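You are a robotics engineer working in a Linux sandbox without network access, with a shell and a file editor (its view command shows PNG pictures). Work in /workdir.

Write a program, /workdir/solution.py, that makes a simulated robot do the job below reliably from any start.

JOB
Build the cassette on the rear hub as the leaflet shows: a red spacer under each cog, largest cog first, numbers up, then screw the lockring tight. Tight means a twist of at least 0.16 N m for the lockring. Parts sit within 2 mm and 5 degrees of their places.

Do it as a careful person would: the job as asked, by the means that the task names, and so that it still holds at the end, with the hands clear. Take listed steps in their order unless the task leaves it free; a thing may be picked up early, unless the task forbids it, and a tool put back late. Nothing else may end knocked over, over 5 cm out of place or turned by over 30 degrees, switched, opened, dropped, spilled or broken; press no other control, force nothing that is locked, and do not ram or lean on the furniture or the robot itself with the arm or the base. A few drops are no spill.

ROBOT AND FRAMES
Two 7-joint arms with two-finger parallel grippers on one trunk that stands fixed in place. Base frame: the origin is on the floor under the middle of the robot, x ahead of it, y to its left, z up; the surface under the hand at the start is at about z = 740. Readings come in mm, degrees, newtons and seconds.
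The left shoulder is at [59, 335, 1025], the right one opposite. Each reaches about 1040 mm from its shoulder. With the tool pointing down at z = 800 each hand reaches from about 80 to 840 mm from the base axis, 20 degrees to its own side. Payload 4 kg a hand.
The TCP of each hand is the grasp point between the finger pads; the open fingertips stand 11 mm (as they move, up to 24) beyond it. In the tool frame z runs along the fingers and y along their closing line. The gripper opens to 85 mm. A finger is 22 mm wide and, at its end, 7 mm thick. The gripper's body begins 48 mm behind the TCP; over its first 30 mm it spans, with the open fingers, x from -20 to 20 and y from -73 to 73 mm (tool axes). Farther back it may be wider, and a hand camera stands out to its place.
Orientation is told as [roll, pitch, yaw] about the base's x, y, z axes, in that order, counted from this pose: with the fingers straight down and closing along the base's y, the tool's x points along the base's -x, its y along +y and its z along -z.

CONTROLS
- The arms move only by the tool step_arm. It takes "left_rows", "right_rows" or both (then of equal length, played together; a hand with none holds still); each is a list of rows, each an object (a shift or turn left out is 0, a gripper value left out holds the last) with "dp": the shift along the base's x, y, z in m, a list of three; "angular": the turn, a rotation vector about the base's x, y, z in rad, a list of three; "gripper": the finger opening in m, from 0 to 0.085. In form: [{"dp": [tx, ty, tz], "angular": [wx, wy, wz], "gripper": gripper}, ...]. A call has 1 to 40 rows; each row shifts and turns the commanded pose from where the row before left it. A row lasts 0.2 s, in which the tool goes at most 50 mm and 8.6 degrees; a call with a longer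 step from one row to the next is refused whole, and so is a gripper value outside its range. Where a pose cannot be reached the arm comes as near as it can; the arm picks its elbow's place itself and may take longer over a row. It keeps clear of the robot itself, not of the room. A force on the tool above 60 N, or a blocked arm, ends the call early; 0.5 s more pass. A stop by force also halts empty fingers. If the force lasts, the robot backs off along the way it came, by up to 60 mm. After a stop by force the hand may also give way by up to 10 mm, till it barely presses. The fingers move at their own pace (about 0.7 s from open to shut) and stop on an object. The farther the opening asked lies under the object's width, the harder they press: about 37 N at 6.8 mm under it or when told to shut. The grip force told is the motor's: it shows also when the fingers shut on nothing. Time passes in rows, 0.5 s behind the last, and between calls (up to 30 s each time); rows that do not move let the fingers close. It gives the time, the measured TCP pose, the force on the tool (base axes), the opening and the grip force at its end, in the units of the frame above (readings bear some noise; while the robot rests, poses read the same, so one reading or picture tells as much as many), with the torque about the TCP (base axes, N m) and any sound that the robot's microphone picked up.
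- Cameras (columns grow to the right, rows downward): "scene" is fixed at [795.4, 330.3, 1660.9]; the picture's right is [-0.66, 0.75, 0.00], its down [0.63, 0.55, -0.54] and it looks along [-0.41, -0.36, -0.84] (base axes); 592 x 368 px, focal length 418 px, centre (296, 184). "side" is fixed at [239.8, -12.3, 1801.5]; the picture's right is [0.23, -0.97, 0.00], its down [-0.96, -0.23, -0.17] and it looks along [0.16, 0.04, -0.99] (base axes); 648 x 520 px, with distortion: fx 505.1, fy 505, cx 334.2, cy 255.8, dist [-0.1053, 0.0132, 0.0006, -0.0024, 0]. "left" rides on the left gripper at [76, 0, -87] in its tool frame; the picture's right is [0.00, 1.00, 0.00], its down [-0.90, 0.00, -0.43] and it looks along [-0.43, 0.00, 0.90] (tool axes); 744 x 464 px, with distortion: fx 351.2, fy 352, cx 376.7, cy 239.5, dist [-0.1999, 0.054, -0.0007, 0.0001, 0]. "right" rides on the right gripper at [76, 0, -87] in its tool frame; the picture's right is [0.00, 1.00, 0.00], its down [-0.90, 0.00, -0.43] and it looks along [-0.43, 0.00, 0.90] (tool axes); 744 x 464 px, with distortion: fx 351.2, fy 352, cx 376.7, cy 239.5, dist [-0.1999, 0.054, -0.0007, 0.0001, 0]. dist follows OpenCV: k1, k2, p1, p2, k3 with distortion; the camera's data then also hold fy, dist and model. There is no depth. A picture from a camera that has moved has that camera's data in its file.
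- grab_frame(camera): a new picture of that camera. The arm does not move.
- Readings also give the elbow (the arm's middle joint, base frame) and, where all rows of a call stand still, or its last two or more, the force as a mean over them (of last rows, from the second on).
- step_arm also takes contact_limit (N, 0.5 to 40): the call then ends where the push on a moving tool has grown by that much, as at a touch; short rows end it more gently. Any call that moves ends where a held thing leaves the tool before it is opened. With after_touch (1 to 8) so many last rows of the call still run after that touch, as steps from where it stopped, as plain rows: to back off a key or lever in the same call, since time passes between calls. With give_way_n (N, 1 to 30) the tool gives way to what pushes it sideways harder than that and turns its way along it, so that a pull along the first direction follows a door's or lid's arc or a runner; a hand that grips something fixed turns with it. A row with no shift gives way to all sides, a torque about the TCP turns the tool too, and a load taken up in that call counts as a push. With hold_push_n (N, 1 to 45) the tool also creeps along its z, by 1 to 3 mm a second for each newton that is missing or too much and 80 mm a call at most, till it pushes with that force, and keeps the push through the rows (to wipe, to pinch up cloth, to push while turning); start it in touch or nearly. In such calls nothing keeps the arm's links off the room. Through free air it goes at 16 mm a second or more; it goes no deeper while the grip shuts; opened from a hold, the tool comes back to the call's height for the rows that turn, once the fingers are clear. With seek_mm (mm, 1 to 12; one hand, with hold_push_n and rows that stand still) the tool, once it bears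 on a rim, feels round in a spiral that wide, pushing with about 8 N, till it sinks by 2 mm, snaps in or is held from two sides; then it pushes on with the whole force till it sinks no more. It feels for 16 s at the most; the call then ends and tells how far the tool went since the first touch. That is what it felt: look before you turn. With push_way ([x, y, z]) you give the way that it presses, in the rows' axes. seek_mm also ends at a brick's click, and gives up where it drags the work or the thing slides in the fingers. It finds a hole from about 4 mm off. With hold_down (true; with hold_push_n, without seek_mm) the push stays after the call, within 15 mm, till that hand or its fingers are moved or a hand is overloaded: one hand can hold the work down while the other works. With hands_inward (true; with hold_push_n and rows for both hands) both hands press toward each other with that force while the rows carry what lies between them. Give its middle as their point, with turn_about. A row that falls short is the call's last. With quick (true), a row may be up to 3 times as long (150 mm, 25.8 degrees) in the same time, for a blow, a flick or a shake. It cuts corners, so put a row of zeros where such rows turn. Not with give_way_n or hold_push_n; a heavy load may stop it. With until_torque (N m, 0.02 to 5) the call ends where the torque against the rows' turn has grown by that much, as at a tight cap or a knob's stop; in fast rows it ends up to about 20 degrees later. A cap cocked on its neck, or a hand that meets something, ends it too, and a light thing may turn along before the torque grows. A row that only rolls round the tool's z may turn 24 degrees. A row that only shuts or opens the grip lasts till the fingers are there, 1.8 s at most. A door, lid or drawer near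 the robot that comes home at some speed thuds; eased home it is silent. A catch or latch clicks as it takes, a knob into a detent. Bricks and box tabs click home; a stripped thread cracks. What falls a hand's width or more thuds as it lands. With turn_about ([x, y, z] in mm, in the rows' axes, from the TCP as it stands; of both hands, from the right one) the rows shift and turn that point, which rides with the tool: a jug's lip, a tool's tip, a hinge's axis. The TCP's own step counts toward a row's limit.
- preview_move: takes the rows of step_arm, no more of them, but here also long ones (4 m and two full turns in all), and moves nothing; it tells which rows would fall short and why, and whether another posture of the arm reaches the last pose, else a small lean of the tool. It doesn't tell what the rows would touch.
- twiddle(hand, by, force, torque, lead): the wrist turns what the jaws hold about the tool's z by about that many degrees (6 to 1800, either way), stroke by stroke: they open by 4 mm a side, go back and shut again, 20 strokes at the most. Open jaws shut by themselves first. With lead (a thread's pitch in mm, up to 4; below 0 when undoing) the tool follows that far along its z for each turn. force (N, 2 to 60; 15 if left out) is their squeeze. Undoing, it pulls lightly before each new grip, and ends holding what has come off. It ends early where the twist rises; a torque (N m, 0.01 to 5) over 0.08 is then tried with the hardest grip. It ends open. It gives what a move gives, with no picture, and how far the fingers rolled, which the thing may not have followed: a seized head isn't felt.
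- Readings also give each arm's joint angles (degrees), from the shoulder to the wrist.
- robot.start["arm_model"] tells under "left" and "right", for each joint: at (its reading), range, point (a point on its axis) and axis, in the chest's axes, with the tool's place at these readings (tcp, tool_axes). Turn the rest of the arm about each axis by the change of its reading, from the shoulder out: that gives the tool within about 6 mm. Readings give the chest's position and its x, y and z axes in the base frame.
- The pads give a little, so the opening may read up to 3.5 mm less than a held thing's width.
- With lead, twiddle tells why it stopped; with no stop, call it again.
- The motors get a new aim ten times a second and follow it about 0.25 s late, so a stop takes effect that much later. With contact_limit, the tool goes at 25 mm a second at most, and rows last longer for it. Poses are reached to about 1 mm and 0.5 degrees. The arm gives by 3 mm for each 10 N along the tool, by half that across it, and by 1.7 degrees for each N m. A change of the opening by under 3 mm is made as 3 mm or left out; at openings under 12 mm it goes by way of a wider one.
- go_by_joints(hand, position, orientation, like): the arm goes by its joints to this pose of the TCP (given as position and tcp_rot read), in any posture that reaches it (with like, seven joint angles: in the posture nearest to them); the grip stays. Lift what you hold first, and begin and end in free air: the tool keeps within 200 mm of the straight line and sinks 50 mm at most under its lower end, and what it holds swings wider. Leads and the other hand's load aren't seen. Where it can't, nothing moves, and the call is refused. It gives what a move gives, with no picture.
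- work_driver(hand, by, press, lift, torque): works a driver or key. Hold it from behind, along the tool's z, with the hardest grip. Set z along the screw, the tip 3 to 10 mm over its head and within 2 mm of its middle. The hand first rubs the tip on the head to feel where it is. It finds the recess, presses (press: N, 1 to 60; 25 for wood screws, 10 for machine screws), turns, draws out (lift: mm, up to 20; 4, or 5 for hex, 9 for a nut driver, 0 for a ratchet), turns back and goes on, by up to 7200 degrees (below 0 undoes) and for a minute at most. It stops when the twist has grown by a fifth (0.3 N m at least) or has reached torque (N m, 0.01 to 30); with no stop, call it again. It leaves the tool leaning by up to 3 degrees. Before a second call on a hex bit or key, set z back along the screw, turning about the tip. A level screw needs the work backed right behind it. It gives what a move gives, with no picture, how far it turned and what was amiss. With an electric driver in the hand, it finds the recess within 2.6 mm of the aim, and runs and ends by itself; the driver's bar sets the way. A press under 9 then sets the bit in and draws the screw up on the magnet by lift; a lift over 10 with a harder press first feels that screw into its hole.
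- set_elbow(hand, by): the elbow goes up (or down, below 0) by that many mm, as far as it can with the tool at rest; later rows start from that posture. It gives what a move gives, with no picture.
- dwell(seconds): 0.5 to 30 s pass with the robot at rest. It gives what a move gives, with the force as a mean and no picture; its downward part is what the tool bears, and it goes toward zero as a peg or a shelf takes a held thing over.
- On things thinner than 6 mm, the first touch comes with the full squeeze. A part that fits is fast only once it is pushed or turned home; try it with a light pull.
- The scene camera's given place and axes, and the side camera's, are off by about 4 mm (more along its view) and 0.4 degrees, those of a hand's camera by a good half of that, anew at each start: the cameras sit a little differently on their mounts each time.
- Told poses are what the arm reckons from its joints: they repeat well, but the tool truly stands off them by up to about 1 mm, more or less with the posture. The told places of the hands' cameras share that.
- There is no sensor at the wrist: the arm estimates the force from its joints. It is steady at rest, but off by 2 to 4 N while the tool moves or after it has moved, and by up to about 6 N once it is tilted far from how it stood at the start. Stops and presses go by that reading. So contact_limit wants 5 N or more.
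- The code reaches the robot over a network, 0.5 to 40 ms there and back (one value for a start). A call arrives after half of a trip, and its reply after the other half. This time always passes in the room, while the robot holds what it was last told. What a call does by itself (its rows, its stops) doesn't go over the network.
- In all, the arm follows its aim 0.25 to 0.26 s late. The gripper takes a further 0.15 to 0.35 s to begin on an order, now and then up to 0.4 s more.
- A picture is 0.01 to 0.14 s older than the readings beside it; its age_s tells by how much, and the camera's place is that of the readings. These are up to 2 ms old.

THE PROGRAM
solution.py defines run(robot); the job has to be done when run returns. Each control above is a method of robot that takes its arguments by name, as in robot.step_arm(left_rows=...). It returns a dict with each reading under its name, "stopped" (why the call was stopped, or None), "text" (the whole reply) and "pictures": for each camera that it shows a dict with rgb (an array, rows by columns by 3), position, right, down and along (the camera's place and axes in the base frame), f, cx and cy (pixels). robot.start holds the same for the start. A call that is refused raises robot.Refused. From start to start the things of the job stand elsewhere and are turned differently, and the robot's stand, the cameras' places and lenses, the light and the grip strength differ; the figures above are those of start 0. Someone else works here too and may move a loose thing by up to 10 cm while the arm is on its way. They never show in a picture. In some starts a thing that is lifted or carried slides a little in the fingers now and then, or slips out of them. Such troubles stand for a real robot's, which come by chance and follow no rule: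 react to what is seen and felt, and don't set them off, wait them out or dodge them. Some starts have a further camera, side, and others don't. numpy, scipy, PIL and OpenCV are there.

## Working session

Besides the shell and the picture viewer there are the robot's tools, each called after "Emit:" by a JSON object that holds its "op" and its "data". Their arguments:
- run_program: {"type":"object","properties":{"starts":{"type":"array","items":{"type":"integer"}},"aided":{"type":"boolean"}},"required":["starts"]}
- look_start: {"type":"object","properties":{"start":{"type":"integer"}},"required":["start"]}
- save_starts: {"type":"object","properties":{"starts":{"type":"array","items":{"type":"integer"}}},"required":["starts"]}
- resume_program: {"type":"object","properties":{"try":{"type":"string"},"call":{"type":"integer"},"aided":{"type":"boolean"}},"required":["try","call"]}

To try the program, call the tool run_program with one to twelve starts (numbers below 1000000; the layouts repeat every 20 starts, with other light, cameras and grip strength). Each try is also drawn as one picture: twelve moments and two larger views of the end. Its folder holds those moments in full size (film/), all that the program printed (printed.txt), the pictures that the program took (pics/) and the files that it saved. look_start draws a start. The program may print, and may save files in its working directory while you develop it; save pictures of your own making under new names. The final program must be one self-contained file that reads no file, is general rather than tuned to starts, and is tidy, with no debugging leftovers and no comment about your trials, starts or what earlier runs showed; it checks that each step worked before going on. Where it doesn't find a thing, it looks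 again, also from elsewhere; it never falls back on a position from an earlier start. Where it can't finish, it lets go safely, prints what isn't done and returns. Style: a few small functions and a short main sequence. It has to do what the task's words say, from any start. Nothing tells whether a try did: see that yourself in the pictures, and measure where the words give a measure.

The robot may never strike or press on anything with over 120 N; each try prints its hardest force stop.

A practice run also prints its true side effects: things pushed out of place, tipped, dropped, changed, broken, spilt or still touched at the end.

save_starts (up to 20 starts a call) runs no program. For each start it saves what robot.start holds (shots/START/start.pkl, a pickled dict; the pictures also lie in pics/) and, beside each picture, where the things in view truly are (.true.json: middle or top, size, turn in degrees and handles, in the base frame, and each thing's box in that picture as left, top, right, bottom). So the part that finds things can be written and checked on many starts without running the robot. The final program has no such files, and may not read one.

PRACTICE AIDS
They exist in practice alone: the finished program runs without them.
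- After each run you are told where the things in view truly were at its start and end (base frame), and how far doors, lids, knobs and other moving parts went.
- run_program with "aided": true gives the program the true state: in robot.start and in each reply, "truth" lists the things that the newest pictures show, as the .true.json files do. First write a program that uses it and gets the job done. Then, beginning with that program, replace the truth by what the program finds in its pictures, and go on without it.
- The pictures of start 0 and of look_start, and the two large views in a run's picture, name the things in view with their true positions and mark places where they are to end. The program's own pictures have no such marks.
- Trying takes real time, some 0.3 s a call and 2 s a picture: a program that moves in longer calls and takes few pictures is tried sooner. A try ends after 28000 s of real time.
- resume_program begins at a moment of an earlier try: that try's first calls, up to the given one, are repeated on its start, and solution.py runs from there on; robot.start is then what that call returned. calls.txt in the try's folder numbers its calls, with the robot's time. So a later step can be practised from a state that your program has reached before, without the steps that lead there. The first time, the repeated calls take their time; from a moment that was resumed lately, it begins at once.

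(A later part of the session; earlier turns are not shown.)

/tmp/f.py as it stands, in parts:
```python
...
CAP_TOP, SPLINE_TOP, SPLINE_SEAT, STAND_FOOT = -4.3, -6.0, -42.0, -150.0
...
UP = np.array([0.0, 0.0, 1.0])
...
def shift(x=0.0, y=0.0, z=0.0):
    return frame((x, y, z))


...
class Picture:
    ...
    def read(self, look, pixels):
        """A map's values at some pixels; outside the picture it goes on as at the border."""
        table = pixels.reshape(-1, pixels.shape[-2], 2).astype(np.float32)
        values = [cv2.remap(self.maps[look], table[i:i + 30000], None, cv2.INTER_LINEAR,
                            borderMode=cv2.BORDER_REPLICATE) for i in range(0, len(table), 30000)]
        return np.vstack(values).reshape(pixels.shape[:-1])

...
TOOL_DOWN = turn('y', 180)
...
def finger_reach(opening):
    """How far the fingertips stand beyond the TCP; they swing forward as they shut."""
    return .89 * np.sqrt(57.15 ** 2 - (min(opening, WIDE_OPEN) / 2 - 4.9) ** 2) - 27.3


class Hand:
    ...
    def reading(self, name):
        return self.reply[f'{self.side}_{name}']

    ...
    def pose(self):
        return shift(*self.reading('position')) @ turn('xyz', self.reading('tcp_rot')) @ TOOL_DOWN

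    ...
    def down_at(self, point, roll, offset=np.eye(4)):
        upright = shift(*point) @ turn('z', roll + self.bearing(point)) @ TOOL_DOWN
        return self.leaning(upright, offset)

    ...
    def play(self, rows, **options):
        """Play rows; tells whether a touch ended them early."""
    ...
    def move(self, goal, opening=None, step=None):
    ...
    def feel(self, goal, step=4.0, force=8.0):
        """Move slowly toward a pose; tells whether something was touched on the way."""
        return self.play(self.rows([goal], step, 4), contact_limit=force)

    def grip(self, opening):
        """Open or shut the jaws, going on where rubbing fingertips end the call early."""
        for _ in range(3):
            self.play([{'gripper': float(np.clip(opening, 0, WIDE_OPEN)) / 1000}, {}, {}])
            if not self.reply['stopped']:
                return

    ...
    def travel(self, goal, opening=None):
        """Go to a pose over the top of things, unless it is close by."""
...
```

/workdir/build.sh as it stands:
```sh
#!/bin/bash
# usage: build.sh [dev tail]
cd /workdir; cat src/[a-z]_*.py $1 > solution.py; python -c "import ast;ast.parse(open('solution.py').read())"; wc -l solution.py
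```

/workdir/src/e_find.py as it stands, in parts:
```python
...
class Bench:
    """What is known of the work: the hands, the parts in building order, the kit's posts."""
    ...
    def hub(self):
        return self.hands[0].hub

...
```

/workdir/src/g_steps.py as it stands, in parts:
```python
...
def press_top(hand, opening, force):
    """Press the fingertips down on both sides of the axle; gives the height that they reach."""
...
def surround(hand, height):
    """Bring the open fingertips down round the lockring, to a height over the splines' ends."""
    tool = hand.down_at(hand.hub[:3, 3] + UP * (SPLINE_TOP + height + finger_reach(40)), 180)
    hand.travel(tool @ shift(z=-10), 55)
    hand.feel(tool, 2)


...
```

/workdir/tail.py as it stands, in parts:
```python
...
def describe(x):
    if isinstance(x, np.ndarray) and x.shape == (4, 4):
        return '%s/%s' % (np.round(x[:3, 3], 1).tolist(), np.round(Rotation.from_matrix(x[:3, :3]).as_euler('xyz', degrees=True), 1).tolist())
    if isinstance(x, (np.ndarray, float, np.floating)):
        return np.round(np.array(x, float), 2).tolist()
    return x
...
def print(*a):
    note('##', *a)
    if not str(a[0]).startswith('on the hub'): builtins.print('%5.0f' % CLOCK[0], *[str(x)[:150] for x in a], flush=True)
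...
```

Emit:
{"op": "run_program", "data": {"starts": [1520,1541,1562,1583,1604,1625,1646,1667,1688,1709,1730,1751]}}

```text
start 1520: the program ran to its end; ended at 1110 s after 695 calls; force stops 0; side effects: none; picture: runs/064_start1520/film.png
truly, at the start (base frame, mm): cassette spacer middle [374.0, 207.0, 755.0], turned -90.0 degrees; twenty-one-tooth cog middle [570.0, 186.0, 761.0], turned -90.0 degrees; cassette spacer middle [374.0, 138.0, 755.0], turned -90.0 degrees; nineteen-tooth cog middle [635.0, 90.0, 761.0], turned -90.0 degrees; cassette spacer middle [374.0, 69.0, 755.0], turned -90.0 degrees; seventeen-tooth cog middle [635.0, -88.0, 761.0], turned -90.0 degrees; cassette spacer middle [374.0, 0.0, 755.0], turned -90.0 degrees; sixteen-tooth cog middle [568.0, -190.0, 761.0], turned -90.0 degrees; cassette spacer middle [374.0, -69.0, 755.0], turned -90.0 degrees; fifteen-tooth cog middle [458.0, 198.0, 761.0], turned -90.0 degrees; cassette spacer middle [374.0, -138.0, 755.0], turned -90.0 degrees; fourteen-tooth cog middle [462.0, 103.0, 761.0], turned -90.0 degrees; cassette spacer middle [374.0, -207.0, 755.0], turned -90.0 degrees; thirteen-tooth cog middle [462.0, -103.0, 761.0], turned -90.0 degrees; cassette spacer middle [442.0, 0.0, 755.0], turned -90.0 degrees; twelve-tooth cog middle [458.0, -198.0, 761.0], turned -90.0 degrees
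truly, at the end (base frame, mm): cassette spacer middle [525.0, 0.0, 862.0], turned -91.0 degrees; twenty-one-tooth cog middle [525.0, 0.0, 856.0], turned -89.0 degrees; cassette spacer middle [525.0, 0.0, 871.0], turned -88.0 degrees; nineteen-tooth cog middle [525.0, 0.0, 860.0], turned -90.0 degrees; cassette spacer middle [525.0, 0.0, 880.0], turned -93.0 degrees; seventeen-tooth cog middle [525.0, 0.0, 864.0], turned -90.0 degrees; cassette spacer middle [525.0, 0.0, 884.0], turned -89.0 degrees; sixteen-tooth cog middle [525.0, 0.0, 869.0], turned -90.0 degrees; cassette spacer middle [525.0, 0.0, 875.0], turned -92.0 degrees; fifteen-tooth cog middle [525.0, 1.0, 873.0], turned -89.0 degrees; cassette spacer middle [525.0, 0.0, 867.0], turned -90.0 degrees; fourteen-tooth cog middle [525.0, 0.0, 878.0], turned -89.0 degrees; cassette spacer middle [525.0, 0.0, 858.0], turned -89.0 degrees; thirteen-tooth cog middle [525.0, 0.0, 882.0], turned -90.0 degrees; cassette spacer middle [525.0, 0.0, 853.0], turned -89.0 degrees; twelve-tooth cog middle [525.0, 0.0, 887.0], turned -90.0 degrees
The cassette is built and the lockring is tight.

start 1541: the program ran to its end; ended at 1038 s after 668 calls; force stops 0; side effects: none; picture: runs/064_start1541/film.png
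truly, at the start (base frame, mm): cassette spacer middle [424.0, 257.0, 755.0], turned -90.0 degrees; twenty-one-tooth cog middle [620.0, 236.0, 761.0], turned -90.0 degrees; cassette spacer middle [424.0, 188.0, 755.0], turned -90.0 degrees; nineteen-tooth cog middle [685.0, 140.0, 761.0], turned -90.0 degrees; cassette spacer middle [424.0, 119.0, 755.0], turned -90.0 degrees; seventeen-tooth cog middle [685.0, -38.0, 761.0], turned -90.0 degrees; cassette spacer middle [424.0, 50.0, 755.0], turned -90.0 degrees; sixteen-tooth cog middle [618.0, -140.0, 761.0], turned -90.0 degrees; cassette spacer middle [423.0, -19.0, 755.0], turned -90.0 degrees; fifteen-tooth cog middle [508.0, 249.0, 761.0], turned -88.0 degrees; cassette spacer middle [424.0, -88.0, 755.0], turned -90.0 degrees; fourteen-tooth cog middle [512.0, 153.0, 761.0], turned -90.0 degrees; cassette spacer middle [424.0, -157.0, 755.0], turned -90.0 degrees; thirteen-tooth cog middle [512.0, -53.0, 761.0], turned -90.0 degrees; cassette spacer middle [492.0, 50.0, 755.0], turned -90.0 degrees; twelve-tooth cog middle [508.0, -148.0, 761.0], turned -90.0 degrees
truly, at the end (base frame, mm): cassette spacer middle [575.0, 50.0, 862.0], turned -90.0 degrees; twenty-one-tooth cog middle [575.0, 50.0, 856.0], turned -90.0 degrees; cassette spacer middle [575.0, 50.0, 871.0], turned -91.0 degrees; nineteen-tooth cog middle [575.0, 50.0, 860.0], turned -90.0 degrees; cassette spacer middle [575.0, 50.0, 880.0], turned -90.0 degrees; seventeen-tooth cog middle [575.0, 50.0, 864.0], turned -89.0 degrees; cassette spacer middle [575.0, 50.0, 884.0], turned -88.0 degrees; sixteen-tooth cog middle [575.0, 50.0, 869.0], turned -89.0 degrees; cassette spacer middle [575.0, 50.0, 875.0], turned -90.0 degrees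; fifteen-tooth cog middle [575.0, 50.0, 873.0], turned -90.0 degrees; cassette spacer middle [575.0, 50.0, 867.0], turned -90.0 degrees; fourteen-tooth cog middle [575.0, 50.0, 878.0], turned -90.0 degrees; cassette spacer middle [575.0, 50.0, 858.0], turned -89.0 degrees; thirteen-tooth cog middle [575.0, 50.0, 882.0], turned -90.0 degrees; cassette spacer middle [575.0, 50.0, 853.0], turned -90.0 degrees; twelve-tooth cog middle [575.0, 50.0, 887.0], turned -91.0 degrees
The cassette is built and the lockring is tight.

start 1562: the program ran to its end; ended at 1022 s after 649 calls; force stops 0; side effects: none; picture: runs/064_start1562/film.png
truly, at the start (base frame, mm): cassette spacer middle [474.0, 257.0, 755.0], turned -90.0 degrees; twenty-one-tooth cog middle [670.0, 236.0, 761.0], turned -90.0 degrees; cassette spacer middle [474.0, 188.0, 755.0], turned -90.0 degrees; nineteen-tooth cog middle [735.0, 140.0, 761.0], turned -90.0 degrees; cassette spacer middle [474.0, 119.0, 755.0], turned -90.0 degrees; seventeen-tooth cog middle [735.0, -38.0, 761.0], turned -90.0 degrees; cassette spacer middle [474.0, 50.0, 755.0], turned -90.0 degrees; sixteen-tooth cog middle [668.0, -140.0, 761.0], turned -90.0 degrees; cassette spacer middle [474.0, -19.0, 755.0], turned -90.0 degrees; fifteen-tooth cog middle [558.0, 248.0, 761.0], turned -90.0 degrees; cassette spacer middle [474.0, -88.0, 755.0], turned -90.0 degrees; fourteen-tooth cog middle [562.0, 153.0, 761.0], turned -90.0 degrees; cassette spacer middle [474.0, -157.0, 755.0], turned -90.0 degrees; thirteen-tooth cog middle [562.0, -53.0, 761.0], turned -90.0 degrees; cassette spacer middle [541.0, 51.0, 755.0], turned -91.0 degrees; twelve-tooth cog middle [558.0, -148.0, 761.0],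 turned -90.0 degrees
truly, at the end (base frame, mm): cassette spacer middle [625.0, 50.0, 862.0], turned -91.0 degrees; twenty-one-tooth cog middle [625.0, 50.0, 856.0], turned -91.0 degrees; cassette spacer middle [625.0, 50.0, 871.0], turned -91.0 degrees; nineteen-tooth cog middle [625.0, 51.0, 860.0], turned -90.0 degrees; cassette spacer middle [625.0, 50.0, 880.0], turned -90.0 degrees; seventeen-tooth cog middle [625.0, 51.0, 864.0], turned -88.0 degrees; cassette spacer middle [625.0, 50.0, 884.0], turned -90.0 degrees; sixteen-tooth cog middle [625.0, 50.0, 869.0], turned -90.0 degrees; cassette spacer middle [625.0, 50.0, 875.0], turned -91.0 degrees; fifteen-tooth cog middle [625.0, 50.0, 873.0], turned -90.0 degrees; cassette spacer middle [625.0, 50.0, 867.0], turned -86.0 degrees; fourteen-tooth cog middle [625.0, 50.0, 878.0], turned -89.0 degrees; cassette spacer middle [625.0, 50.0, 858.0], turned -90.0 degrees; thirteen-tooth cog middle [625.0, 51.0, 882.0], turned -90.0 degrees; cassette spacer middle [625.0, 50.0, 853.0], turned -91.0 degrees; twelve-tooth cog middle [625.0, 50.0, 887.0], turned -90.0 degrees
The cassette is built and the lockring is tight.

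start 1583: the program ran to its end; ended at 1093 s after 680 calls; force stops 0; side effects: none; picture: runs/064_start1583/film.png
truly, at the start (base frame, mm): cassette spacer middle [324.0, 157.0, 755.0], turned -90.0 degrees; twenty-one-tooth cog middle [520.0, 136.0, 761.0], turned -90.0 degrees; cassette spacer middle [324.0, 88.0, 755.0], turned -90.0 degrees; nineteen-tooth cog middle [585.0, 40.0, 761.0], turned -90.0 degrees; cassette spacer middle [324.0, 19.0, 755.0], turned -90.0 degrees; seventeen-tooth cog middle [585.0, -138.0, 761.0], turned -90.0 degrees; cassette spacer middle [324.0, -50.0, 755.0], turned -90.0 degrees; sixteen-tooth cog middle [518.0, -240.0, 761.0], turned -90.0 degrees; cassette spacer middle [324.0, -119.0, 755.0], turned -90.0 degrees; fifteen-tooth cog middle [408.0, 148.0, 761.0], turned -90.0 degrees; cassette spacer middle [324.0, -188.0, 755.0], turned -90.0 degrees; fourteen-tooth cog middle [412.0, 53.0, 761.0], turned -90.0 degrees; cassette spacer middle [324.0, -257.0, 755.0], turned -90.0 degrees; thirteen-tooth cog middle [412.0, -153.0, 761.0], turned -90.0 degrees; cassette spacer middle [392.0, -50.0, 755.0], turned -90.0 degrees; twelve-tooth cog middle [408.0, -248.0, 761.0], turned -89.0 degrees
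truly, at the end (base frame, mm): cassette spacer middle [475.0, -50.0, 862.0], turned -91.0 degrees; twenty-one-tooth cog middle [475.0, -50.0, 856.0], turned -91.0 degrees; cassette spacer middle [475.0, -50.0, 871.0], turned -89.0 degrees; nineteen-tooth cog middle [475.0, -49.0, 860.0], turned -90.0 degrees; cassette spacer middle [475.0, -50.0, 880.0], turned -92.0 degrees; seventeen-tooth cog middle [475.0, -50.0, 864.0], turned -90.0 degrees; cassette spacer middle [475.0, -50.0, 884.0], turned -89.0 degrees; sixteen-tooth cog middle [475.0, -50.0, 869.0], turned -89.0 degrees; cassette spacer middle [475.0, -50.0, 875.0], turned -89.0 degrees; fifteen-tooth cog middle [475.0, -50.0, 873.0], turned -90.0 degrees; cassette spacer middle [475.0, -50.0, 867.0], turned -87.0 degrees; fourteen-tooth cog middle [475.0, -50.0, 878.0], turned -90.0 degrees; cassette spacer middle [475.0, -50.0, 858.0], turned -86.0 degrees; thirteen-tooth cog middle [475.0, -50.0, 882.0], turned -90.0 degrees; cassette spacer middle [475.0, -50.0, 853.0], turned -90.0 degrees; twelve-tooth cog middle [475.0, -50.0, 887.0], turned -90.0 degrees
The cassette is built and the lockring is tight.

start 1604: the program ran to its end; ended at 1193 s after 696 calls; force stops 0; side effects: none; picture: runs/064_start1604/film.png
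truly, at the start (base frame, mm): cassette spacer middle [274.0, 157.0, 755.0], turned -90.0 degrees; twenty-one-tooth cog middle [470.0, 136.0, 761.0], turned -90.0 degrees; cassette spacer middle [274.0, 88.0, 755.0], turned -90.0 degrees; nineteen-tooth cog middle [535.0, 40.0, 761.0], turned -90.0 degrees; cassette spacer middle [274.0, 19.0, 755.0], turned -90.0 degrees; seventeen-tooth cog middle [535.0, -138.0, 761.0], turned -90.0 degrees; cassette spacer middle [274.0, -50.0, 755.0], turned -90.0 degrees; sixteen-tooth cog middle [468.0, -240.0, 761.0], turned -90.0 degrees; cassette spacer middle [274.0, -119.0, 755.0], turned -90.0 degrees; fifteen-tooth cog middle [358.0, 148.0, 761.0], turned -90.0 degrees; cassette spacer middle [274.0, -188.0, 755.0], turned -90.0 degrees; fourteen-tooth cog middle [363.0, 53.0, 761.0], turned -91.0 degrees; cassette spacer middle [274.0, -257.0, 755.0], turned -90.0 degrees; thirteen-tooth cog middle [362.0, -153.0, 761.0], turned -90.0 degrees; cassette spacer middle [342.0, -50.0, 755.0], turned -90.0 degrees; twelve-tooth cog middle [358.0, -248.0, 761.0], turned -90.0 degrees
truly, at the end (base frame, mm): cassette spacer middle [425.0, -50.0, 862.0], turned -90.0 degrees; twenty-one-tooth cog middle [425.0, -50.0, 856.0], turned -92.0 degrees; cassette spacer middle [425.0, -50.0, 871.0], turned -89.0 degrees; nineteen-tooth cog middle [425.0, -50.0, 860.0], turned -90.0 degrees; cassette spacer middle [425.0, -50.0, 880.0], turned -92.0 degrees; seventeen-tooth cog middle [425.0, -50.0, 864.0], turned -89.0 degrees; cassette spacer middle [425.0, -50.0, 884.0], turned -90.0 degrees; sixteen-tooth cog middle [425.0, -50.0, 869.0], turned -90.0 degrees; cassette spacer middle [425.0, -50.0, 875.0], turned -87.0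 degrees; fifteen-tooth cog middle [425.0, -49.0, 873.0], turned -90.0 degrees; cassette spacer middle [425.0, -50.0, 867.0], turned -88.0 degrees; fourteen-tooth cog middle [425.0, -50.0, 878.0], turned -89.0 degrees; cassette spacer middle [425.0, -50.0, 858.0], turned -91.0 degrees; thirteen-tooth cog middle [425.0, -50.0, 882.0], turned -90.0 degrees; cassette spacer middle [425.0, -50.0, 853.0], turned -90.0 degrees; twelve-tooth cog middle [425.0, -50.0, 887.0], turned -90.0 degrees
The cassette is built and the lockring is tight.

start 1625: the program ran to its end; ended at 1091 s after 693 calls; force stops 0; side effects: none; picture: runs/064_start1625/film.png
truly, at the start (base frame, mm): cassette spacer middle [424.0, 257.0, 755.0], turned -90.0 degrees; twenty-one-tooth cog middle [620.0, 236.0, 761.0], turned -90.0 degrees; cassette spacer middle [424.0, 188.0, 755.0], turned -90.0 degrees; nineteen-tooth cog middle [685.0, 140.0, 761.0], turned -90.0 degrees; cassette spacer middle [424.0, 119.0, 755.0], turned -90.0 degrees; seventeen-tooth cog middle [685.0, -38.0, 761.0], turned -90.0 degrees; cassette spacer middle [424.0, 50.0, 755.0], turned -90.0 degrees; sixteen-tooth cog middle [618.0, -140.0, 761.0], turned -90.0 degrees; cassette spacer middle [424.0, -19.0, 755.0], turned -90.0 degrees; fifteen-tooth cog middle [508.0, 248.0, 761.0], turned -90.0 degrees; cassette spacer middle [424.0, -88.0, 755.0], turned -90.0 degrees; fourteen-tooth cog middle [512.0, 153.0, 761.0], turned -90.0 degrees; cassette spacer middle [424.0, -157.0, 755.0], turned -90.0 degrees; thirteen-tooth cog middle [512.0, -53.0, 761.0], turned -90.0 degrees; cassette spacer middle [492.0, 50.0, 755.0], turned -90.0 degrees; twelve-tooth cog middle [508.0,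 -148.0, 761.0], turned -90.0 degrees
truly, at the end (base frame, mm): cassette spacer middle [575.0, 50.0, 858.0], turned -91.0 degrees; twenty-one-tooth cog middle [575.0, 50.0, 856.0], turned -90.0 degrees; cassette spacer middle [575.0, 50.0, 867.0], turned -88.0 degrees; nineteen-tooth cog middle [575.0, 50.0, 860.0], turned -91.0 degrees; cassette spacer middle [575.0, 50.0, 880.0], turned -95.0 degrees; seventeen-tooth cog middle [575.0, 50.0, 864.0], turned -91.0 degrees; cassette spacer middle [575.0, 50.0, 884.0], turned -90.0 degrees; sixteen-tooth cog middle [575.0, 50.0, 869.0], turned -91.0 degrees; cassette spacer middle [575.0, 50.0, 875.0], turned -89.0 degrees; fifteen-tooth cog middle [575.0, 50.0, 873.0], turned -90.0 degrees; cassette spacer middle [575.0, 50.0, 871.0], turned -93.0 degrees; fourteen-tooth cog middle [575.0, 50.0, 878.0], turned -90.0 degrees; cassette spacer middle [575.0, 50.0, 862.0], turned -91.0 degrees; thirteen-tooth cog middle [575.0, 50.0, 882.0], turned -90.0 degrees; cassette spacer middle [575.0, 50.0, 853.0], turned -91.0 degrees; twelve-tooth cog middle [575.0, 50.0, 887.0], turned -91.0 degrees
The cassette is built and the lockring is tight.

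start 1646: the program ran to its end; ended at 1051 s after 675 calls; force stops 0; side effects: none; picture: runs/064_start1646/film.png
truly, at the start (base frame, mm): cassette spacer middle [274.0, 257.0, 755.0], turned -90.0 degrees; twenty-one-tooth cog middle [470.0, 236.0, 761.0], turned -90.0 degrees; cassette spacer middle [274.0, 188.0, 755.0], turned -90.0 degrees; nineteen-tooth cog middle [535.0, 140.0, 761.0], turned -90.0 degrees; cassette spacer middle [274.0, 119.0, 755.0], turned -90.0 degrees; seventeen-tooth cog middle [535.0, -38.0, 761.0], turned -90.0 degrees; cassette spacer middle [274.0, 50.0, 755.0], turned -90.0 degrees; sixteen-tooth cog middle [468.0, -140.0, 761.0], turned -90.0 degrees; cassette spacer middle [274.0, -19.0, 755.0], turned -90.0 degrees; fifteen-tooth cog middle [358.0, 248.0, 761.0], turned -90.0 degrees; cassette spacer middle [274.0, -88.0, 755.0], turned -90.0 degrees; fourteen-tooth cog middle [362.0, 153.0, 761.0], turned -90.0 degrees; cassette spacer middle [274.0, -157.0, 755.0], turned -90.0 degrees; thirteen-tooth cog middle [362.0, -53.0, 761.0], turned -90.0 degrees; cassette spacer middle [342.0, 50.0, 755.0], turned -90.0 degrees; twelve-tooth cog middle [358.0, -148.0, 761.0], turned -90.0 degrees
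truly, at the end (base frame, mm): cassette spacer middle [425.0, 50.0, 862.0], turned -85.0 degrees; twenty-one-tooth cog middle [425.0, 50.0, 856.0], turned -90.0 degrees; cassette spacer middle [425.0, 50.0, 871.0], turned -91.0 degrees; nineteen-tooth cog middle [425.0, 50.0, 860.0], turned -90.0 degrees; cassette spacer middle [425.0, 50.0, 880.0], turned -91.0 degrees; seventeen-tooth cog middle [425.0, 50.0, 864.0], turned -90.0 degrees; cassette spacer middle [425.0, 50.0, 884.0], turned -90.0 degrees; sixteen-tooth cog middle [425.0, 50.0, 869.0], turned -90.0 degrees; cassette spacer middle [425.0, 50.0, 875.0], turned -89.0 degrees; fifteen-tooth cog middle [425.0, 50.0, 873.0], turned -90.0 degrees; cassette spacer middle [425.0, 50.0, 867.0], turned -91.0 degrees; fourteen-tooth cog middle [425.0, 51.0, 878.0], turned -90.0 degrees; cassette spacer middle [425.0, 50.0, 858.0], turned -93.0 degrees; thirteen-tooth cog middle [425.0, 50.0, 882.0], turned -90.0 degrees; cassette spacer middle [425.0, 50.0, 853.0], turned -90.0 degrees; twelve-tooth cog middle [425.0, 50.0, 887.0], turned -90.0 degrees
The cassette is built and the lockring is tight.

start 1667: the program ran to its end; ended at 978 s after 642 calls; force stops 0; side effects: none; picture: runs/064_start1667/film.png
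truly, at the start (base frame, mm): cassette spacer middle [374.0, 307.0, 755.0], turned -90.0 degrees; twenty-one-tooth cog middle [570.0, 286.0, 761.0], turned -90.0 degrees; cassette spacer middle [374.0, 238.0, 755.0], turned -90.0 degrees; nineteen-tooth cog middle [635.0, 190.0, 761.0], turned -90.0 degrees; cassette spacer middle [374.0, 169.0, 755.0], turned -90.0 degrees; seventeen-tooth cog middle [635.0, 12.0, 761.0], turned -90.0 degrees; cassette spacer middle [374.0, 100.0, 755.0], turned -90.0 degrees; sixteen-tooth cog middle [568.0, -90.0, 761.0], turned -90.0 degrees; cassette spacer middle [374.0, 31.0, 755.0], turned -90.0 degrees; fifteen-tooth cog middle [458.0, 298.0, 761.0], turned -90.0 degrees; cassette spacer middle [374.0, -38.0, 755.0], turned -90.0 degrees; fourteen-tooth cog middle [462.0, 203.0, 761.0], turned -90.0 degrees; cassette spacer middle [374.0, -107.0, 755.0], turned -90.0 degrees; thirteen-tooth cog middle [462.0, -3.0, 761.0], turned -90.0 degrees; cassette spacer middle [442.0, 100.0, 755.0], turned -90.0 degrees; twelve-tooth cog middle [458.0, -98.0, 761.0], turned -90.0 degrees
truly, at the end (base frame, mm): cassette spacer middle [525.0, 100.0, 862.0], turned -89.0 degrees; twenty-one-tooth cog middle [525.0, 100.0, 856.0], turned -90.0 degrees; cassette spacer middle [525.0, 100.0, 871.0], turned -91.0 degrees; nineteen-tooth cog middle [525.0, 100.0, 860.0], turned -89.0 degrees; cassette spacer middle [525.0, 100.0, 880.0], turned -89.0 degrees; seventeen-tooth cog middle [525.0, 100.0, 864.0], turned -90.0 degrees; cassette spacer middle [525.0, 100.0, 884.0], turned -91.0 degrees; sixteen-tooth cog middle [525.0, 100.0, 869.0], turned -90.0 degrees; cassette spacer middle [525.0, 100.0, 875.0], turned -87.0 degrees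; fifteen-tooth cog middle [525.0, 101.0, 873.0], turned -90.0 degrees; cassette spacer middle [525.0, 100.0, 867.0], turned -91.0 degrees; fourteen-tooth cog middle [525.0, 100.0, 878.0], turned -90.0 degrees; cassette spacer middle [525.0, 100.0, 858.0], turned -90.0 degrees; thirteen-tooth cog middle [525.0, 100.0, 882.0], turned -90.0 degrees; cassette spacer middle [525.0, 100.0, 853.0], turned -90.0 degrees; twelve-tooth cog middle [525.0, 100.0, 887.0], turned -90.0 degrees
The cassette is built and the lockring is tight.

start 1688: the program ran to its end; ended at 1063 s after 658 calls; force stops 0; side effects: none; picture: runs/064_start1688/film.png
truly, at the start (base frame, mm): cassette spacer middle [324.0, 257.0, 755.0], turned -90.0 degrees; twenty-one-tooth cog middle [520.0, 236.0, 761.0], turned -90.0 degrees; cassette spacer middle [324.0, 188.0, 755.0], turned -90.0 degrees; nineteen-tooth cog middle [585.0, 140.0, 761.0], turned -90.0 degrees; cassette spacer middle [324.0, 119.0, 755.0], turned -90.0 degrees; seventeen-tooth cog middle [585.0, -38.0, 761.0], turned -90.0 degrees; cassette spacer middle [324.0, 50.0, 755.0], turned -90.0 degrees; sixteen-tooth cog middle [518.0, -140.0, 761.0], turned -90.0 degrees; cassette spacer middle [324.0, -19.0, 755.0], turned -90.0 degrees; fifteen-tooth cog middle [408.0, 248.0, 761.0], turned -90.0 degrees; cassette spacer middle [324.0, -88.0, 755.0], turned -90.0 degrees; fourteen-tooth cog middle [412.0, 153.0, 761.0], turned -90.0 degrees; cassette spacer middle [324.0, -157.0, 755.0], turned -90.0 degrees; thirteen-tooth cog middle [412.0, -53.0, 761.0], turned -90.0 degrees; cassette spacer middle [392.0, 50.0, 755.0], turned -90.0 degrees; twelve-tooth cog middle [408.0, -148.0,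 761.0], turned -90.0 degrees
truly, at the end (base frame, mm): cassette spacer middle [475.0, 50.0, 862.0], turned -94.0 degrees; twenty-one-tooth cog middle [475.0, 50.0, 856.0], turned -90.0 degrees; cassette spacer middle [475.0, 50.0, 871.0], turned -90.0 degrees; nineteen-tooth cog middle [475.0, 50.0, 860.0], turned -90.0 degrees; cassette spacer middle [475.0, 50.0, 880.0], turned -89.0 degrees; seventeen-tooth cog middle [475.0, 50.0, 864.0], turned -90.0 degrees; cassette spacer middle [475.0, 50.0, 884.0], turned -90.0 degrees; sixteen-tooth cog middle [475.0, 50.0, 869.0], turned -90.0 degrees; cassette spacer middle [475.0, 50.0, 875.0], turned -89.0 degrees; fifteen-tooth cog middle [475.0, 50.0, 873.0], turned -90.0 degrees; cassette spacer middle [475.0, 50.0, 867.0], turned -90.0 degrees; fourteen-tooth cog middle [475.0, 50.0, 878.0], turned -90.0 degrees; cassette spacer middle [475.0, 50.0, 858.0], turned -89.0 degrees; thirteen-tooth cog middle [475.0, 50.0, 882.0], turned -90.0 degrees; cassette spacer middle [475.0, 50.0, 853.0], turned -91.0 degrees; twelve-tooth cog middle [475.0, 50.0, 887.0], turned -91.0 degrees
19T cog: it slipped out of the fingers
The cassette is built and the lockring is tight.

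start 1709: the program ran to its end; ended at 1575 s after 879 calls; force stops 0; side effects: none; picture: runs/064_start1709/film.png
truly, at the start (base frame, mm): cassette spacer middle [374.0, 207.0, 755.0], turned -90.0 degrees; twenty-one-tooth cog middle [570.0, 186.0, 761.0], turned -90.0 degrees; cassette spacer middle [374.0, 138.0, 755.0], turned -90.0 degrees; nineteen-tooth cog middle [635.0, 90.0, 761.0], turned -90.0 degrees; cassette spacer middle [374.0, 69.0, 755.0], turned -90.0 degrees; seventeen-tooth cog middle [635.0, -88.0, 761.0], turned -90.0 degrees; cassette spacer middle [374.0, 0.0, 755.0], turned -90.0 degrees; sixteen-tooth cog middle [568.0, -190.0, 761.0], turned -90.0 degrees; cassette spacer middle [374.0, -69.0, 755.0], turned -90.0 degrees; fifteen-tooth cog middle [457.0, 198.0, 761.0], turned -84.0 degrees; cassette spacer middle [374.0, -138.0, 755.0], turned -90.0 degrees; fourteen-tooth cog middle [462.0, 103.0, 761.0], turned -90.0 degrees; cassette spacer middle [374.0, -207.0, 755.0], turned -90.0 degrees; thirteen-tooth cog middle [462.0, -103.0, 761.0], turned -90.0 degrees; cassette spacer middle [442.0, 0.0, 755.0], turned -90.0 degrees; twelve-tooth cog middle [458.0, -198.0, 761.0], turned -90.0 degrees
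truly, at the end (base frame, mm): twenty-one-tooth cog middle [525.0, 0.0, 856.0], turned -90.0 degrees; cassette spacer middle [525.0, 0.0, 871.0], turned -92.0 degrees; nineteen-tooth cog middle [525.0, 0.0, 860.0], turned -90.0 degrees; cassette spacer middle [525.0, 0.0, 880.0], turned -91.0 degrees; seventeen-tooth cog middle [525.0, 0.0, 864.0], turned -90.0 degrees; cassette spacer middle [525.0, 0.0, 884.0], turned -91.0 degrees; sixteen-tooth cog middle [525.0, 0.0, 869.0], turned -91.0 degrees; cassette spacer middle [525.0, 0.0, 875.0], turned -86.0 degrees; fifteen-tooth cog middle [525.0, 0.0, 873.0], turned -90.0 degrees; cassette spacer middle [525.0, 0.0, 867.0], turned -88.0 degrees; fourteen-tooth cog middle [525.0, 0.0, 878.0], turned -89.0 degrees; cassette spacer middle [525.0, 0.0, 858.0], turned -90.0 degrees; thirteen-tooth cog middle [525.0, 0.0, 882.0], turned -90.0 degrees; cassette spacer middle [525.0, 0.0, 853.0], turned -90.0 degrees; twelve-tooth cog middle [525.0, 0.0, 887.0], turned -90.0 degrees; lockring middle [525.0, 0.0, 889.0], turned -98.0 degrees
Not done, as the lockring does not come tight: tightening.

start 1730: the program ran to its end; ended at 1034 s after 653 calls; force stops 0; side effects: none; picture: runs/064_start1730/film.png
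truly, at the start (base frame, mm): cassette spacer middle [474.0, 157.0, 755.0], turned -90.0 degrees; twenty-one-tooth cog middle [670.0, 136.0, 761.0], turned -90.0 degrees; cassette spacer middle [474.0, 88.0, 755.0], turned -90.0 degrees; nineteen-tooth cog middle [735.0, 40.0, 761.0], turned -90.0 degrees; cassette spacer middle [474.0, 19.0, 755.0], turned -90.0 degrees; seventeen-tooth cog middle [735.0, -138.0, 761.0], turned -90.0 degrees; cassette spacer middle [474.0, -50.0, 755.0], turned -90.0 degrees; sixteen-tooth cog middle [668.0, -240.0, 761.0], turned -90.0 degrees; cassette spacer middle [474.0, -119.0, 755.0], turned -90.0 degrees; fifteen-tooth cog middle [558.0, 148.0, 761.0], turned -90.0 degrees; cassette spacer middle [474.0, -188.0, 755.0], turned -90.0 degrees; fourteen-tooth cog middle [562.0, 53.0, 761.0], turned -90.0 degrees; cassette spacer middle [474.0, -257.0, 755.0], turned -90.0 degrees; thirteen-tooth cog middle [562.0, -153.0, 761.0], turned -90.0 degrees; cassette spacer middle [542.0, -50.0, 755.0], turned -90.0 degrees; twelve-tooth cog middle [558.0, -248.0, 761.0], turned -90.0 degrees
truly, at the end (base frame, mm): cassette spacer middle [625.0, -50.0, 858.0], turned -90.0 degrees; twenty-one-tooth cog middle [625.0, -49.0, 856.0], turned -90.0 degrees; cassette spacer middle [625.0, -50.0, 867.0], turned -90.0 degrees; nineteen-tooth cog middle [625.0, -49.0, 860.0], turned -90.0 degrees; cassette spacer middle [625.0, -50.0, 875.0], turned -89.0 degrees; seventeen-tooth cog middle [625.0, -50.0, 864.0], turned -90.0 degrees; cassette spacer middle [625.0, -50.0, 884.0], turned -90.0 degrees; sixteen-tooth cog middle [625.0, -49.0, 869.0], turned -90.0 degrees; cassette spacer middle [625.0, -50.0, 880.0], turned -90.0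 degrees; fifteen-tooth cog middle [625.0, -50.0, 873.0], turned -90.0 degrees; cassette spacer middle [625.0, -50.0, 871.0], turned -89.0 degrees; fourteen-tooth cog middle [625.0, -49.0, 878.0], turned -90.0 degrees; cassette spacer middle [625.0, -50.0, 862.0], turned -88.0 degrees; thirteen-tooth cog middle [625.0, -50.0, 882.0], turned -90.0 degrees; cassette spacer middle [625.0, -50.0, 853.0], turned -90.0 degrees; twelve-tooth cog middle [625.0, -50.0, 887.0], turned -90.0 degrees
The cassette is built and the lockring is tight.

start 1751: the program ran to its end; ended at 1026 s after 651 calls; force stops 0; side effects: none; picture: runs/064_start1751/film.png
truly, at the start (base frame, mm): cassette spacer middle [274.0, 107.0, 755.0], turned -90.0 degrees; twenty-one-tooth cog middle [470.0, 86.0, 761.0], turned -90.0 degrees; cassette spacer middle [274.0, 38.0, 755.0], turned -90.0 degrees; nineteen-tooth cog middle [535.0, -10.0, 761.0], turned -90.0 degrees; cassette spacer middle [274.0, -31.0, 755.0], turned -90.0 degrees; seventeen-tooth cog middle [535.0, -188.0, 761.0], turned -90.0 degrees; cassette spacer middle [274.0, -100.0, 755.0], turned -90.0 degrees; sixteen-tooth cog middle [468.0, -290.0, 761.0], turned -90.0 degrees; cassette spacer middle [274.0, -169.0, 755.0], turned -90.0 degrees; fifteen-tooth cog middle [358.0, 98.0, 761.0], turned -90.0 degrees; cassette spacer middle [274.0, -238.0, 755.0], turned -90.0 degrees; fourteen-tooth cog middle [362.0, 3.0, 761.0], turned -90.0 degrees; cassette spacer middle [274.0, -307.0, 755.0], turned -90.0 degrees; thirteen-tooth cog middle [362.0, -203.0, 761.0], turned -90.0 degrees; cassette spacer middle [342.0, -100.0, 755.0], turned -90.0 degrees; twelve-tooth cog middle [358.0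, -298.0, 761.0], turned -90.0 degrees
truly, at the end (base frame, mm): cassette spacer middle [425.0, -100.0, 862.0], turned -90.0 degrees; twenty-one-tooth cog middle [425.0, -100.0, 856.0], turned -89.0 degrees; cassette spacer middle [425.0, -100.0, 871.0], turned -89.0 degrees; nineteen-tooth cog middle [425.0, -99.0, 860.0], turned -89.0 degrees; cassette spacer middle [425.0, -100.0, 880.0], turned -90.0 degrees; seventeen-tooth cog middle [425.0, -100.0, 864.0], turned -90.0 degrees; cassette spacer middle [425.0, -100.0, 884.0], turned -90.0 degrees; sixteen-tooth cog middle [425.0, -100.0, 869.0], turned -90.0 degrees; cassette spacer middle [425.0, -100.0, 875.0], turned -93.0 degrees; fifteen-tooth cog middle [425.0, -100.0, 873.0], turned -90.0 degrees; cassette spacer middle [425.0, -100.0, 867.0], turned -88.0 degrees; fourteen-tooth cog middle [425.0, -100.0, 878.0], turned -90.0 degrees; cassette spacer middle [425.0, -100.0, 858.0], turned -97.0 degrees; thirteen-tooth cog middle [425.0, -100.0, 882.0], turned -90.0 degrees; cassette spacer middle [425.0, -100.0, 853.0], turned -90.0 degrees; twelve-tooth cog middle [425.0, -100.0, 887.0], turned -90.0 degrees
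The cassette is built and the lockring is tight.
```

```bash
cd /workdir; grep -n "twiddle" runs/064_start1709/calls.txt; ls runs/064_start1709; sed -n 1,200p dv.py | head -70; cat > x9.py <<'EOF'

def resumed(robot):
    robot.start=dict(robot.start); robot.start['arm_model']={s:{'point':[0,[59,335*g,0]]} for s,g in (('left',1),('right',-1))}
    bench=Bench(robot)
    for h in bench.hands: h.hub=shift(525,0,894.3)
    return bench
def steps(hand, n, deg=1.5, opts={}, **k):
    tw = []; gaps = []; zs = []
    for _ in range(n):
        hand.play([{'angular': [0, 0, -np.radians(deg)], **k}] * 2, **opts); tw.append(hand.reading('ft_torque')[2]); gaps.append(hand.reading('finger_gap'))
    return '%.2f %s F %s gap %.1f-%.1f grip %.0f %s %s' % (np.mean(tw[2:]), np.round(tw, 2).tolist(), hand.reading('contact_force'), min(gaps), max(gaps), hand.reading('grip_force'), describe(hand.pose @ TOOL_DOWN), (hand.reply['stopped'] or '')[:80])
def _run(robot):
    bench = resumed(robot)
    hand = min(bench.hands, key=lambda h: np.linalg.norm((h.pose - h.hub)[:3, 3])); bench.hand = hand
    builtins.print(hand.side, describe(hand.pose @ TOOL_DOWN), hand.reply['text'][:400])
    for k in range(4):
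        builtins.print('top', press_top(hand, 28, 6))
        surround(hand, 1.7); builtins.print(describe(hand.pose @ TOOL_DOWN)); hand.grip(0); builtins.print(' shut', steps(hand, 12, gripper=0))
        hand.grip(55); builtins.print(' open', steps(hand, 12))
EOF
cat dev.py x9.py > tail.py; ./build.sh tail.py
```

```text
555:555 828.8 s twiddle
560:560 874.9 s twiddle
600:600 969.7 s twiddle
640:640 1064.4 s twiddle
680:680 1161.5 s twiddle
720:720 1256.8 s twiddle
760:760 1351.3 s twiddle
800:800 1446.3 s twiddle
840:840 1523.3 s twiddle
calls.txt
film
film.png
pics
printed.txt
solution.py
import sys,glob,pickle,time,json,re
exec(''.join(open(f).read() for f in sorted(glob.glob('src/[a-z]_*.py'))))
np.set_printoptions(precision=2,suppress=True,linewidth=170)
def note(*a): pass
def desc(T): return '%s/%s'%(np.round(T[:3,3],2),np.round(Rotation.from_matrix(T[:3,:3]).as_euler('xyz',degrees=True),1))
class Run:
    def __init__(s,name):
        s.d=glob.glob('runs/'+name)[0]; s.files=[f for f in sorted(glob.glob(s.d+'/pics/*.png'),key=lambda f:int(f.split('/')[-1].split('_')[0])) if not f.split('/')[-1].startswith('000_')]
        s.log=open(s.d+'/log.txt').read().split('\n'); s.mount={}; s.hub={}
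        for l in s.log:
            if ' calibration ' in l:
                v=np.array(json.loads(l[l.index('['):l.index(']')+1])); side=s.side(int(l.split()[1][1:])); s.mount[side]=shift(*v[3:6])@turn('xyz',v[6:]); s.hub[side]=shift(*v[:3])
    def side(s,n): return s.files[n-1].split('_')[-1][:-4]
    def shot(s,n):
        f=s.files[n-1]; j=json.load(open(f[:-4]+'.json')); j={k:np.array(v) if isinstance(v,list) else v for k,v in j.items()}; j['rgb']=cv2.imread(f)[:,:,::-1].copy(); return j
    def pic(s,n):
        p=Picture(s.shot(n),s.mount.get(s.side(n),np.eye(4))); p.shot=s.shot(n); return p
def draw(pic,part,pose,size=300,zoom=.65):
    _,_,pts,_,_=edge_steps(pic,part,pose[None],1)
    uv=pic.pixels(pts[0]); c=(uv.max(0)+uv.min(0))/2; h=(uv.max(0)-uv.min(0)).max()*zoom; s=size/2/h
    M=np.array([[s,0,size/2-c[0]*s],[0,s,size/2-c[1]*s]])
    im=cv2.warpAffine((255*(pic.shot['rgb']/255)**.7).astype(np.uint8)[:,:,::-1].copy(),M,(size,size),flags=cv2.INTER_CUBIC)
    for q in (uv-c)*s+size/2: cv2.circle(im,tuple(np.round(q*8).astype(int)),8,(255,0,255),-1,cv2.LINE_AA,3)
    return im
def sheet(ims,f,cols=5):
    ims=list(ims)
    while len(ims)%cols: ims.append(ims[0]*0)
    cv2.imwrite(f,np.vstack([np.hstack(ims[i:i+cols]) for i in range(0,len(ims),cols)]))
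def offsets_at(p,part,pose,reach=1.2):
    steps,off,*_=edge_steps(p,part,pose[None],reach); sh=np.maximum(steps[0],1e-4)**3
    return sh@off/sh.sum(-1),steps[0].max(-1)
XY={21:(570,186),19:(635,90),17:(635,-88),16:(568,-190),15:(458,198),14:(462,103),13:(462,-103),12:(458,-198)}
1229 solution.py
```

Emit:
{"op": "resume_program", "data": {"try": "064_start1709", "call": 600}}

```text
start 1709: the program ran to its end; ended at 1155 s after 140 calls; force stops 0; side effects: none; picture: runs/065_start1709/film.png
truly, at the start (base frame, mm): cassette spacer middle [374.0, 207.0, 755.0], turned -90.0 degrees; twenty-one-tooth cog middle [570.0, 186.0, 761.0], turned -90.0 degrees; cassette spacer middle [374.0, 138.0, 755.0], turned -90.0 degrees; nineteen-tooth cog middle [635.0, 90.0, 761.0], turned -90.0 degrees; cassette spacer middle [374.0, 69.0, 755.0], turned -90.0 degrees; seventeen-tooth cog middle [635.0, -88.0, 761.0], turned -90.0 degrees; cassette spacer middle [374.0, 0.0, 755.0], turned -90.0 degrees; sixteen-tooth cog middle [568.0, -190.0, 761.0], turned -90.0 degrees; cassette spacer middle [374.0, -69.0, 755.0], turned -90.0 degrees; fifteen-tooth cog middle [457.0, 198.0, 761.0], turned -84.0 degrees; cassette spacer middle [374.0, -138.0, 755.0], turned -90.0 degrees; fourteen-tooth cog middle [462.0, 103.0, 761.0], turned -90.0 degrees; cassette spacer middle [374.0, -207.0, 755.0], turned -90.0 degrees; thirteen-tooth cog middle [462.0, -103.0, 761.0], turned -90.0 degrees; cassette spacer middle [442.0, 0.0, 755.0], turned -90.0 degrees; twelve-tooth cog middle [458.0, -198.0, 761.0], turned -90.0 degrees
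truly, at the end (base frame, mm): cassette spacer middle [525.0, 0.0, 862.0], turned -88.0 degrees; twenty-one-tooth cog middle [525.0, 0.0, 856.0], turned -90.0 degrees; cassette spacer middle [525.0, 0.0, 871.0], turned -92.0 degrees; nineteen-tooth cog middle [525.0, 0.0, 860.0], turned -90.0 degrees; cassette spacer middle [525.0, 0.0, 880.0], turned -91.0 degrees; seventeen-tooth cog middle [525.0, 0.0, 864.0], turned -90.0 degrees; cassette spacer middle [525.0, 0.0, 884.0], turned -91.0 degrees; sixteen-tooth cog middle [525.0, 0.0, 869.0], turned -91.0 degrees; cassette spacer middle [525.0, 0.0, 875.0], turned -86.0 degrees; fifteen-tooth cog middle [525.0, 0.0, 873.0], turned -90.0 degrees; cassette spacer middle [525.0, 0.0, 867.0], turned -88.0 degrees; fourteen-tooth cog middle [525.0, 0.0, 878.0], turned -89.0 degrees; cassette spacer middle [525.0, 0.0, 858.0], turned -90.0 degrees; thirteen-tooth cog middle [525.0, 0.0, 882.0], turned -90.0 degrees; cassette spacer middle [525.0, 0.0, 853.0], turned -90.0 degrees; twelve-tooth cog middle [525.0, 0.0, 887.0], turned -90.0 degrees
right [524.6, 0.0, 913.2]/[-0.7, 0.1, 176.2] clock: 969.7
left_position: [429.8, 380.0, 1054.6]
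left_tcp_rot: [0.4, 0.4, 46.9]
left_contact_force: [1.4, -0.1, 0.1]
left_mean force: [1.41, -0.09, 0.1]
left_ft_torque: [0.01, 0.49, 0.13]
left_finger_gap: 85.3
left_grip_force: 0.0
left_joint angles: [-29.7, 11.5, -26.8, 93.4, 5.3, 76.9, 135.2]
left_elbow: [127.1, 374.8, 1437.9]
right_position: [524.6, -0.0, 913.2]
right_tcp_rot: [-0.7, 0.1, 176.
top 0.48544203868766544
[524.0, -0.1, 911.9]/[0.4, 0.3, -144.5]
 shut 0.26 [0.21, 0.2, 0.18, 0.18, 0.26, 0.28, 0.22, 0.18, 0.2, 0.38, 0.4, 0.32] F [0.5, 0.6, -0.2] gap 39.6-40.0 grip 21 [523.9, 0.2, 911.7]/[0.2, 0.3, 179.8] 
 open -0.01 [0.0, -0.03, -0.05, 0.0, -0.04, 0.0, -0.1, 0.01, 0.01, -0.02, 0.04, 0.02] F [1.5, -1.1, 1.1] gap 55.4-55.4 grip 0 [524.7, 0.4, 912.0]/[0.1, 0.2, 143.6] 
top 0.48544203868766544
[525.3, 0.0, 911.7]/[-0.1, -0.1, -144.2]
 shut 0.24 [0.33, 0.28, 0.23, 0.24, 0.26, 0.23, 0.27, 0.21, 0.22, 0.23, 0.26, 0.23] F [1.1, 0.9, 0.9] gap 39.6-40.0 grip 21 [524.8, 0.0, 911.6]/[0.0, -0.4, -179.8] 
 open -0.05 [-0.02, -0.15, -0.09, -0.13, -0.06, -0.13, -0.1, 0.01, -0.01, -0.03, -0.03, 0.03] F [1.6, -0.3, 0.7] gap 55.4-55.4 grip 0 [525.0, -0.4, 911.7]/[0.3, -0.1, 143.6] 
top 0.3854420386876427
[525.4, -0.2, 912.4]/[0.3, -0.0, -144.2]
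 shut 0.21 [0.22, 0.12, 0.16, 0.15, 0.2, 0.27, 0.27, 0.15, 0.16, 0.24, 0.28, 0.24] F [1.7, -0.1, 0.5] gap 39.6-40.0 grip 21 [524.8, 0.2, 912.2]/[0.1, -0.0, -179.8] 
 open -0.01 [0.03, 0.05, 0.0, 0.01, 0.01, 0.03, -0.01, -0.07, -0.05, -0.05, 0.03, 0.03] F [2.1, -0.1, 0.4] gap 55.4-55.4 grip 0 [525.5, 0.0, 912.4]/[0.3, 0.2, 143.7] 
top 0.48544203868766544
[525.8, 0.8, 912.0]/[0.0, -0.0, -144.0]
 shut 0.28 [0.58, 0.46, 0.36, 0.27, 0.36, 0.37, 0.32, 0.22, 0.15, 0.22, 0.27, 0.23] F [1.9, -1.3, -0.2] gap 39.6-40.0 grip 21 [525.3, 0.2, 911.7]/[0.1, 0.0, 180.0] 
 open 0.04 [-0.04, -0.04, 0.03, 0.05, 0.07, 0.05, 0.06, 0.04, 0.03, 0.04, 0.02, -0.01] F [1.0, 1.4, 0.2] gap 55.4-55.4 grip 0 [525.3, 0.7, 912.3]/[0.0, -0.0, 143.7] 
sim 1155 s, real 857 s, 0 pictures {'step_arm': 88}
```

```bash
cd /workdir && python - <<'EOF'
s=open('x9.py').read()
s=s[:s.index("    builtins.print(hand.side")]+'''    for h in (.2, 1, 1.7, 2.3, 2.8, 3.3, 3.8, 2.8, 1):
        surround(hand, h); z = hand.pose[2, 3]; hand.grip(0); builtins.print(h, z, hand.pose[2, 3], 'shut', steps(hand, 12, gripper=0))
        hand.grip(55); builtins.print('    open', steps(hand, 8)[:6])
    for op in (55, 46):
        tool = hand.down_at(hand.hub[:3, 3] + UP * (SPLINE_TOP + finger_reach(op)), 180)
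        hand.travel(tool @ shift(z=-10), op); hand.grip(op)
        builtins.print(op, hand.feel(tool @ shift(z=5), 1, 5), hand.pose[2, 3] - finger_reach(op), hand.reading('contact_force'), hand.reading('finger_gap'))
        hand.move(tool @ shift(z=-10))
'''
open('x9.py','w').write(s)
EOF
cat dev.py x9.py > tail.py; ./build.sh tail.py
```

```text
1232 solution.py
```

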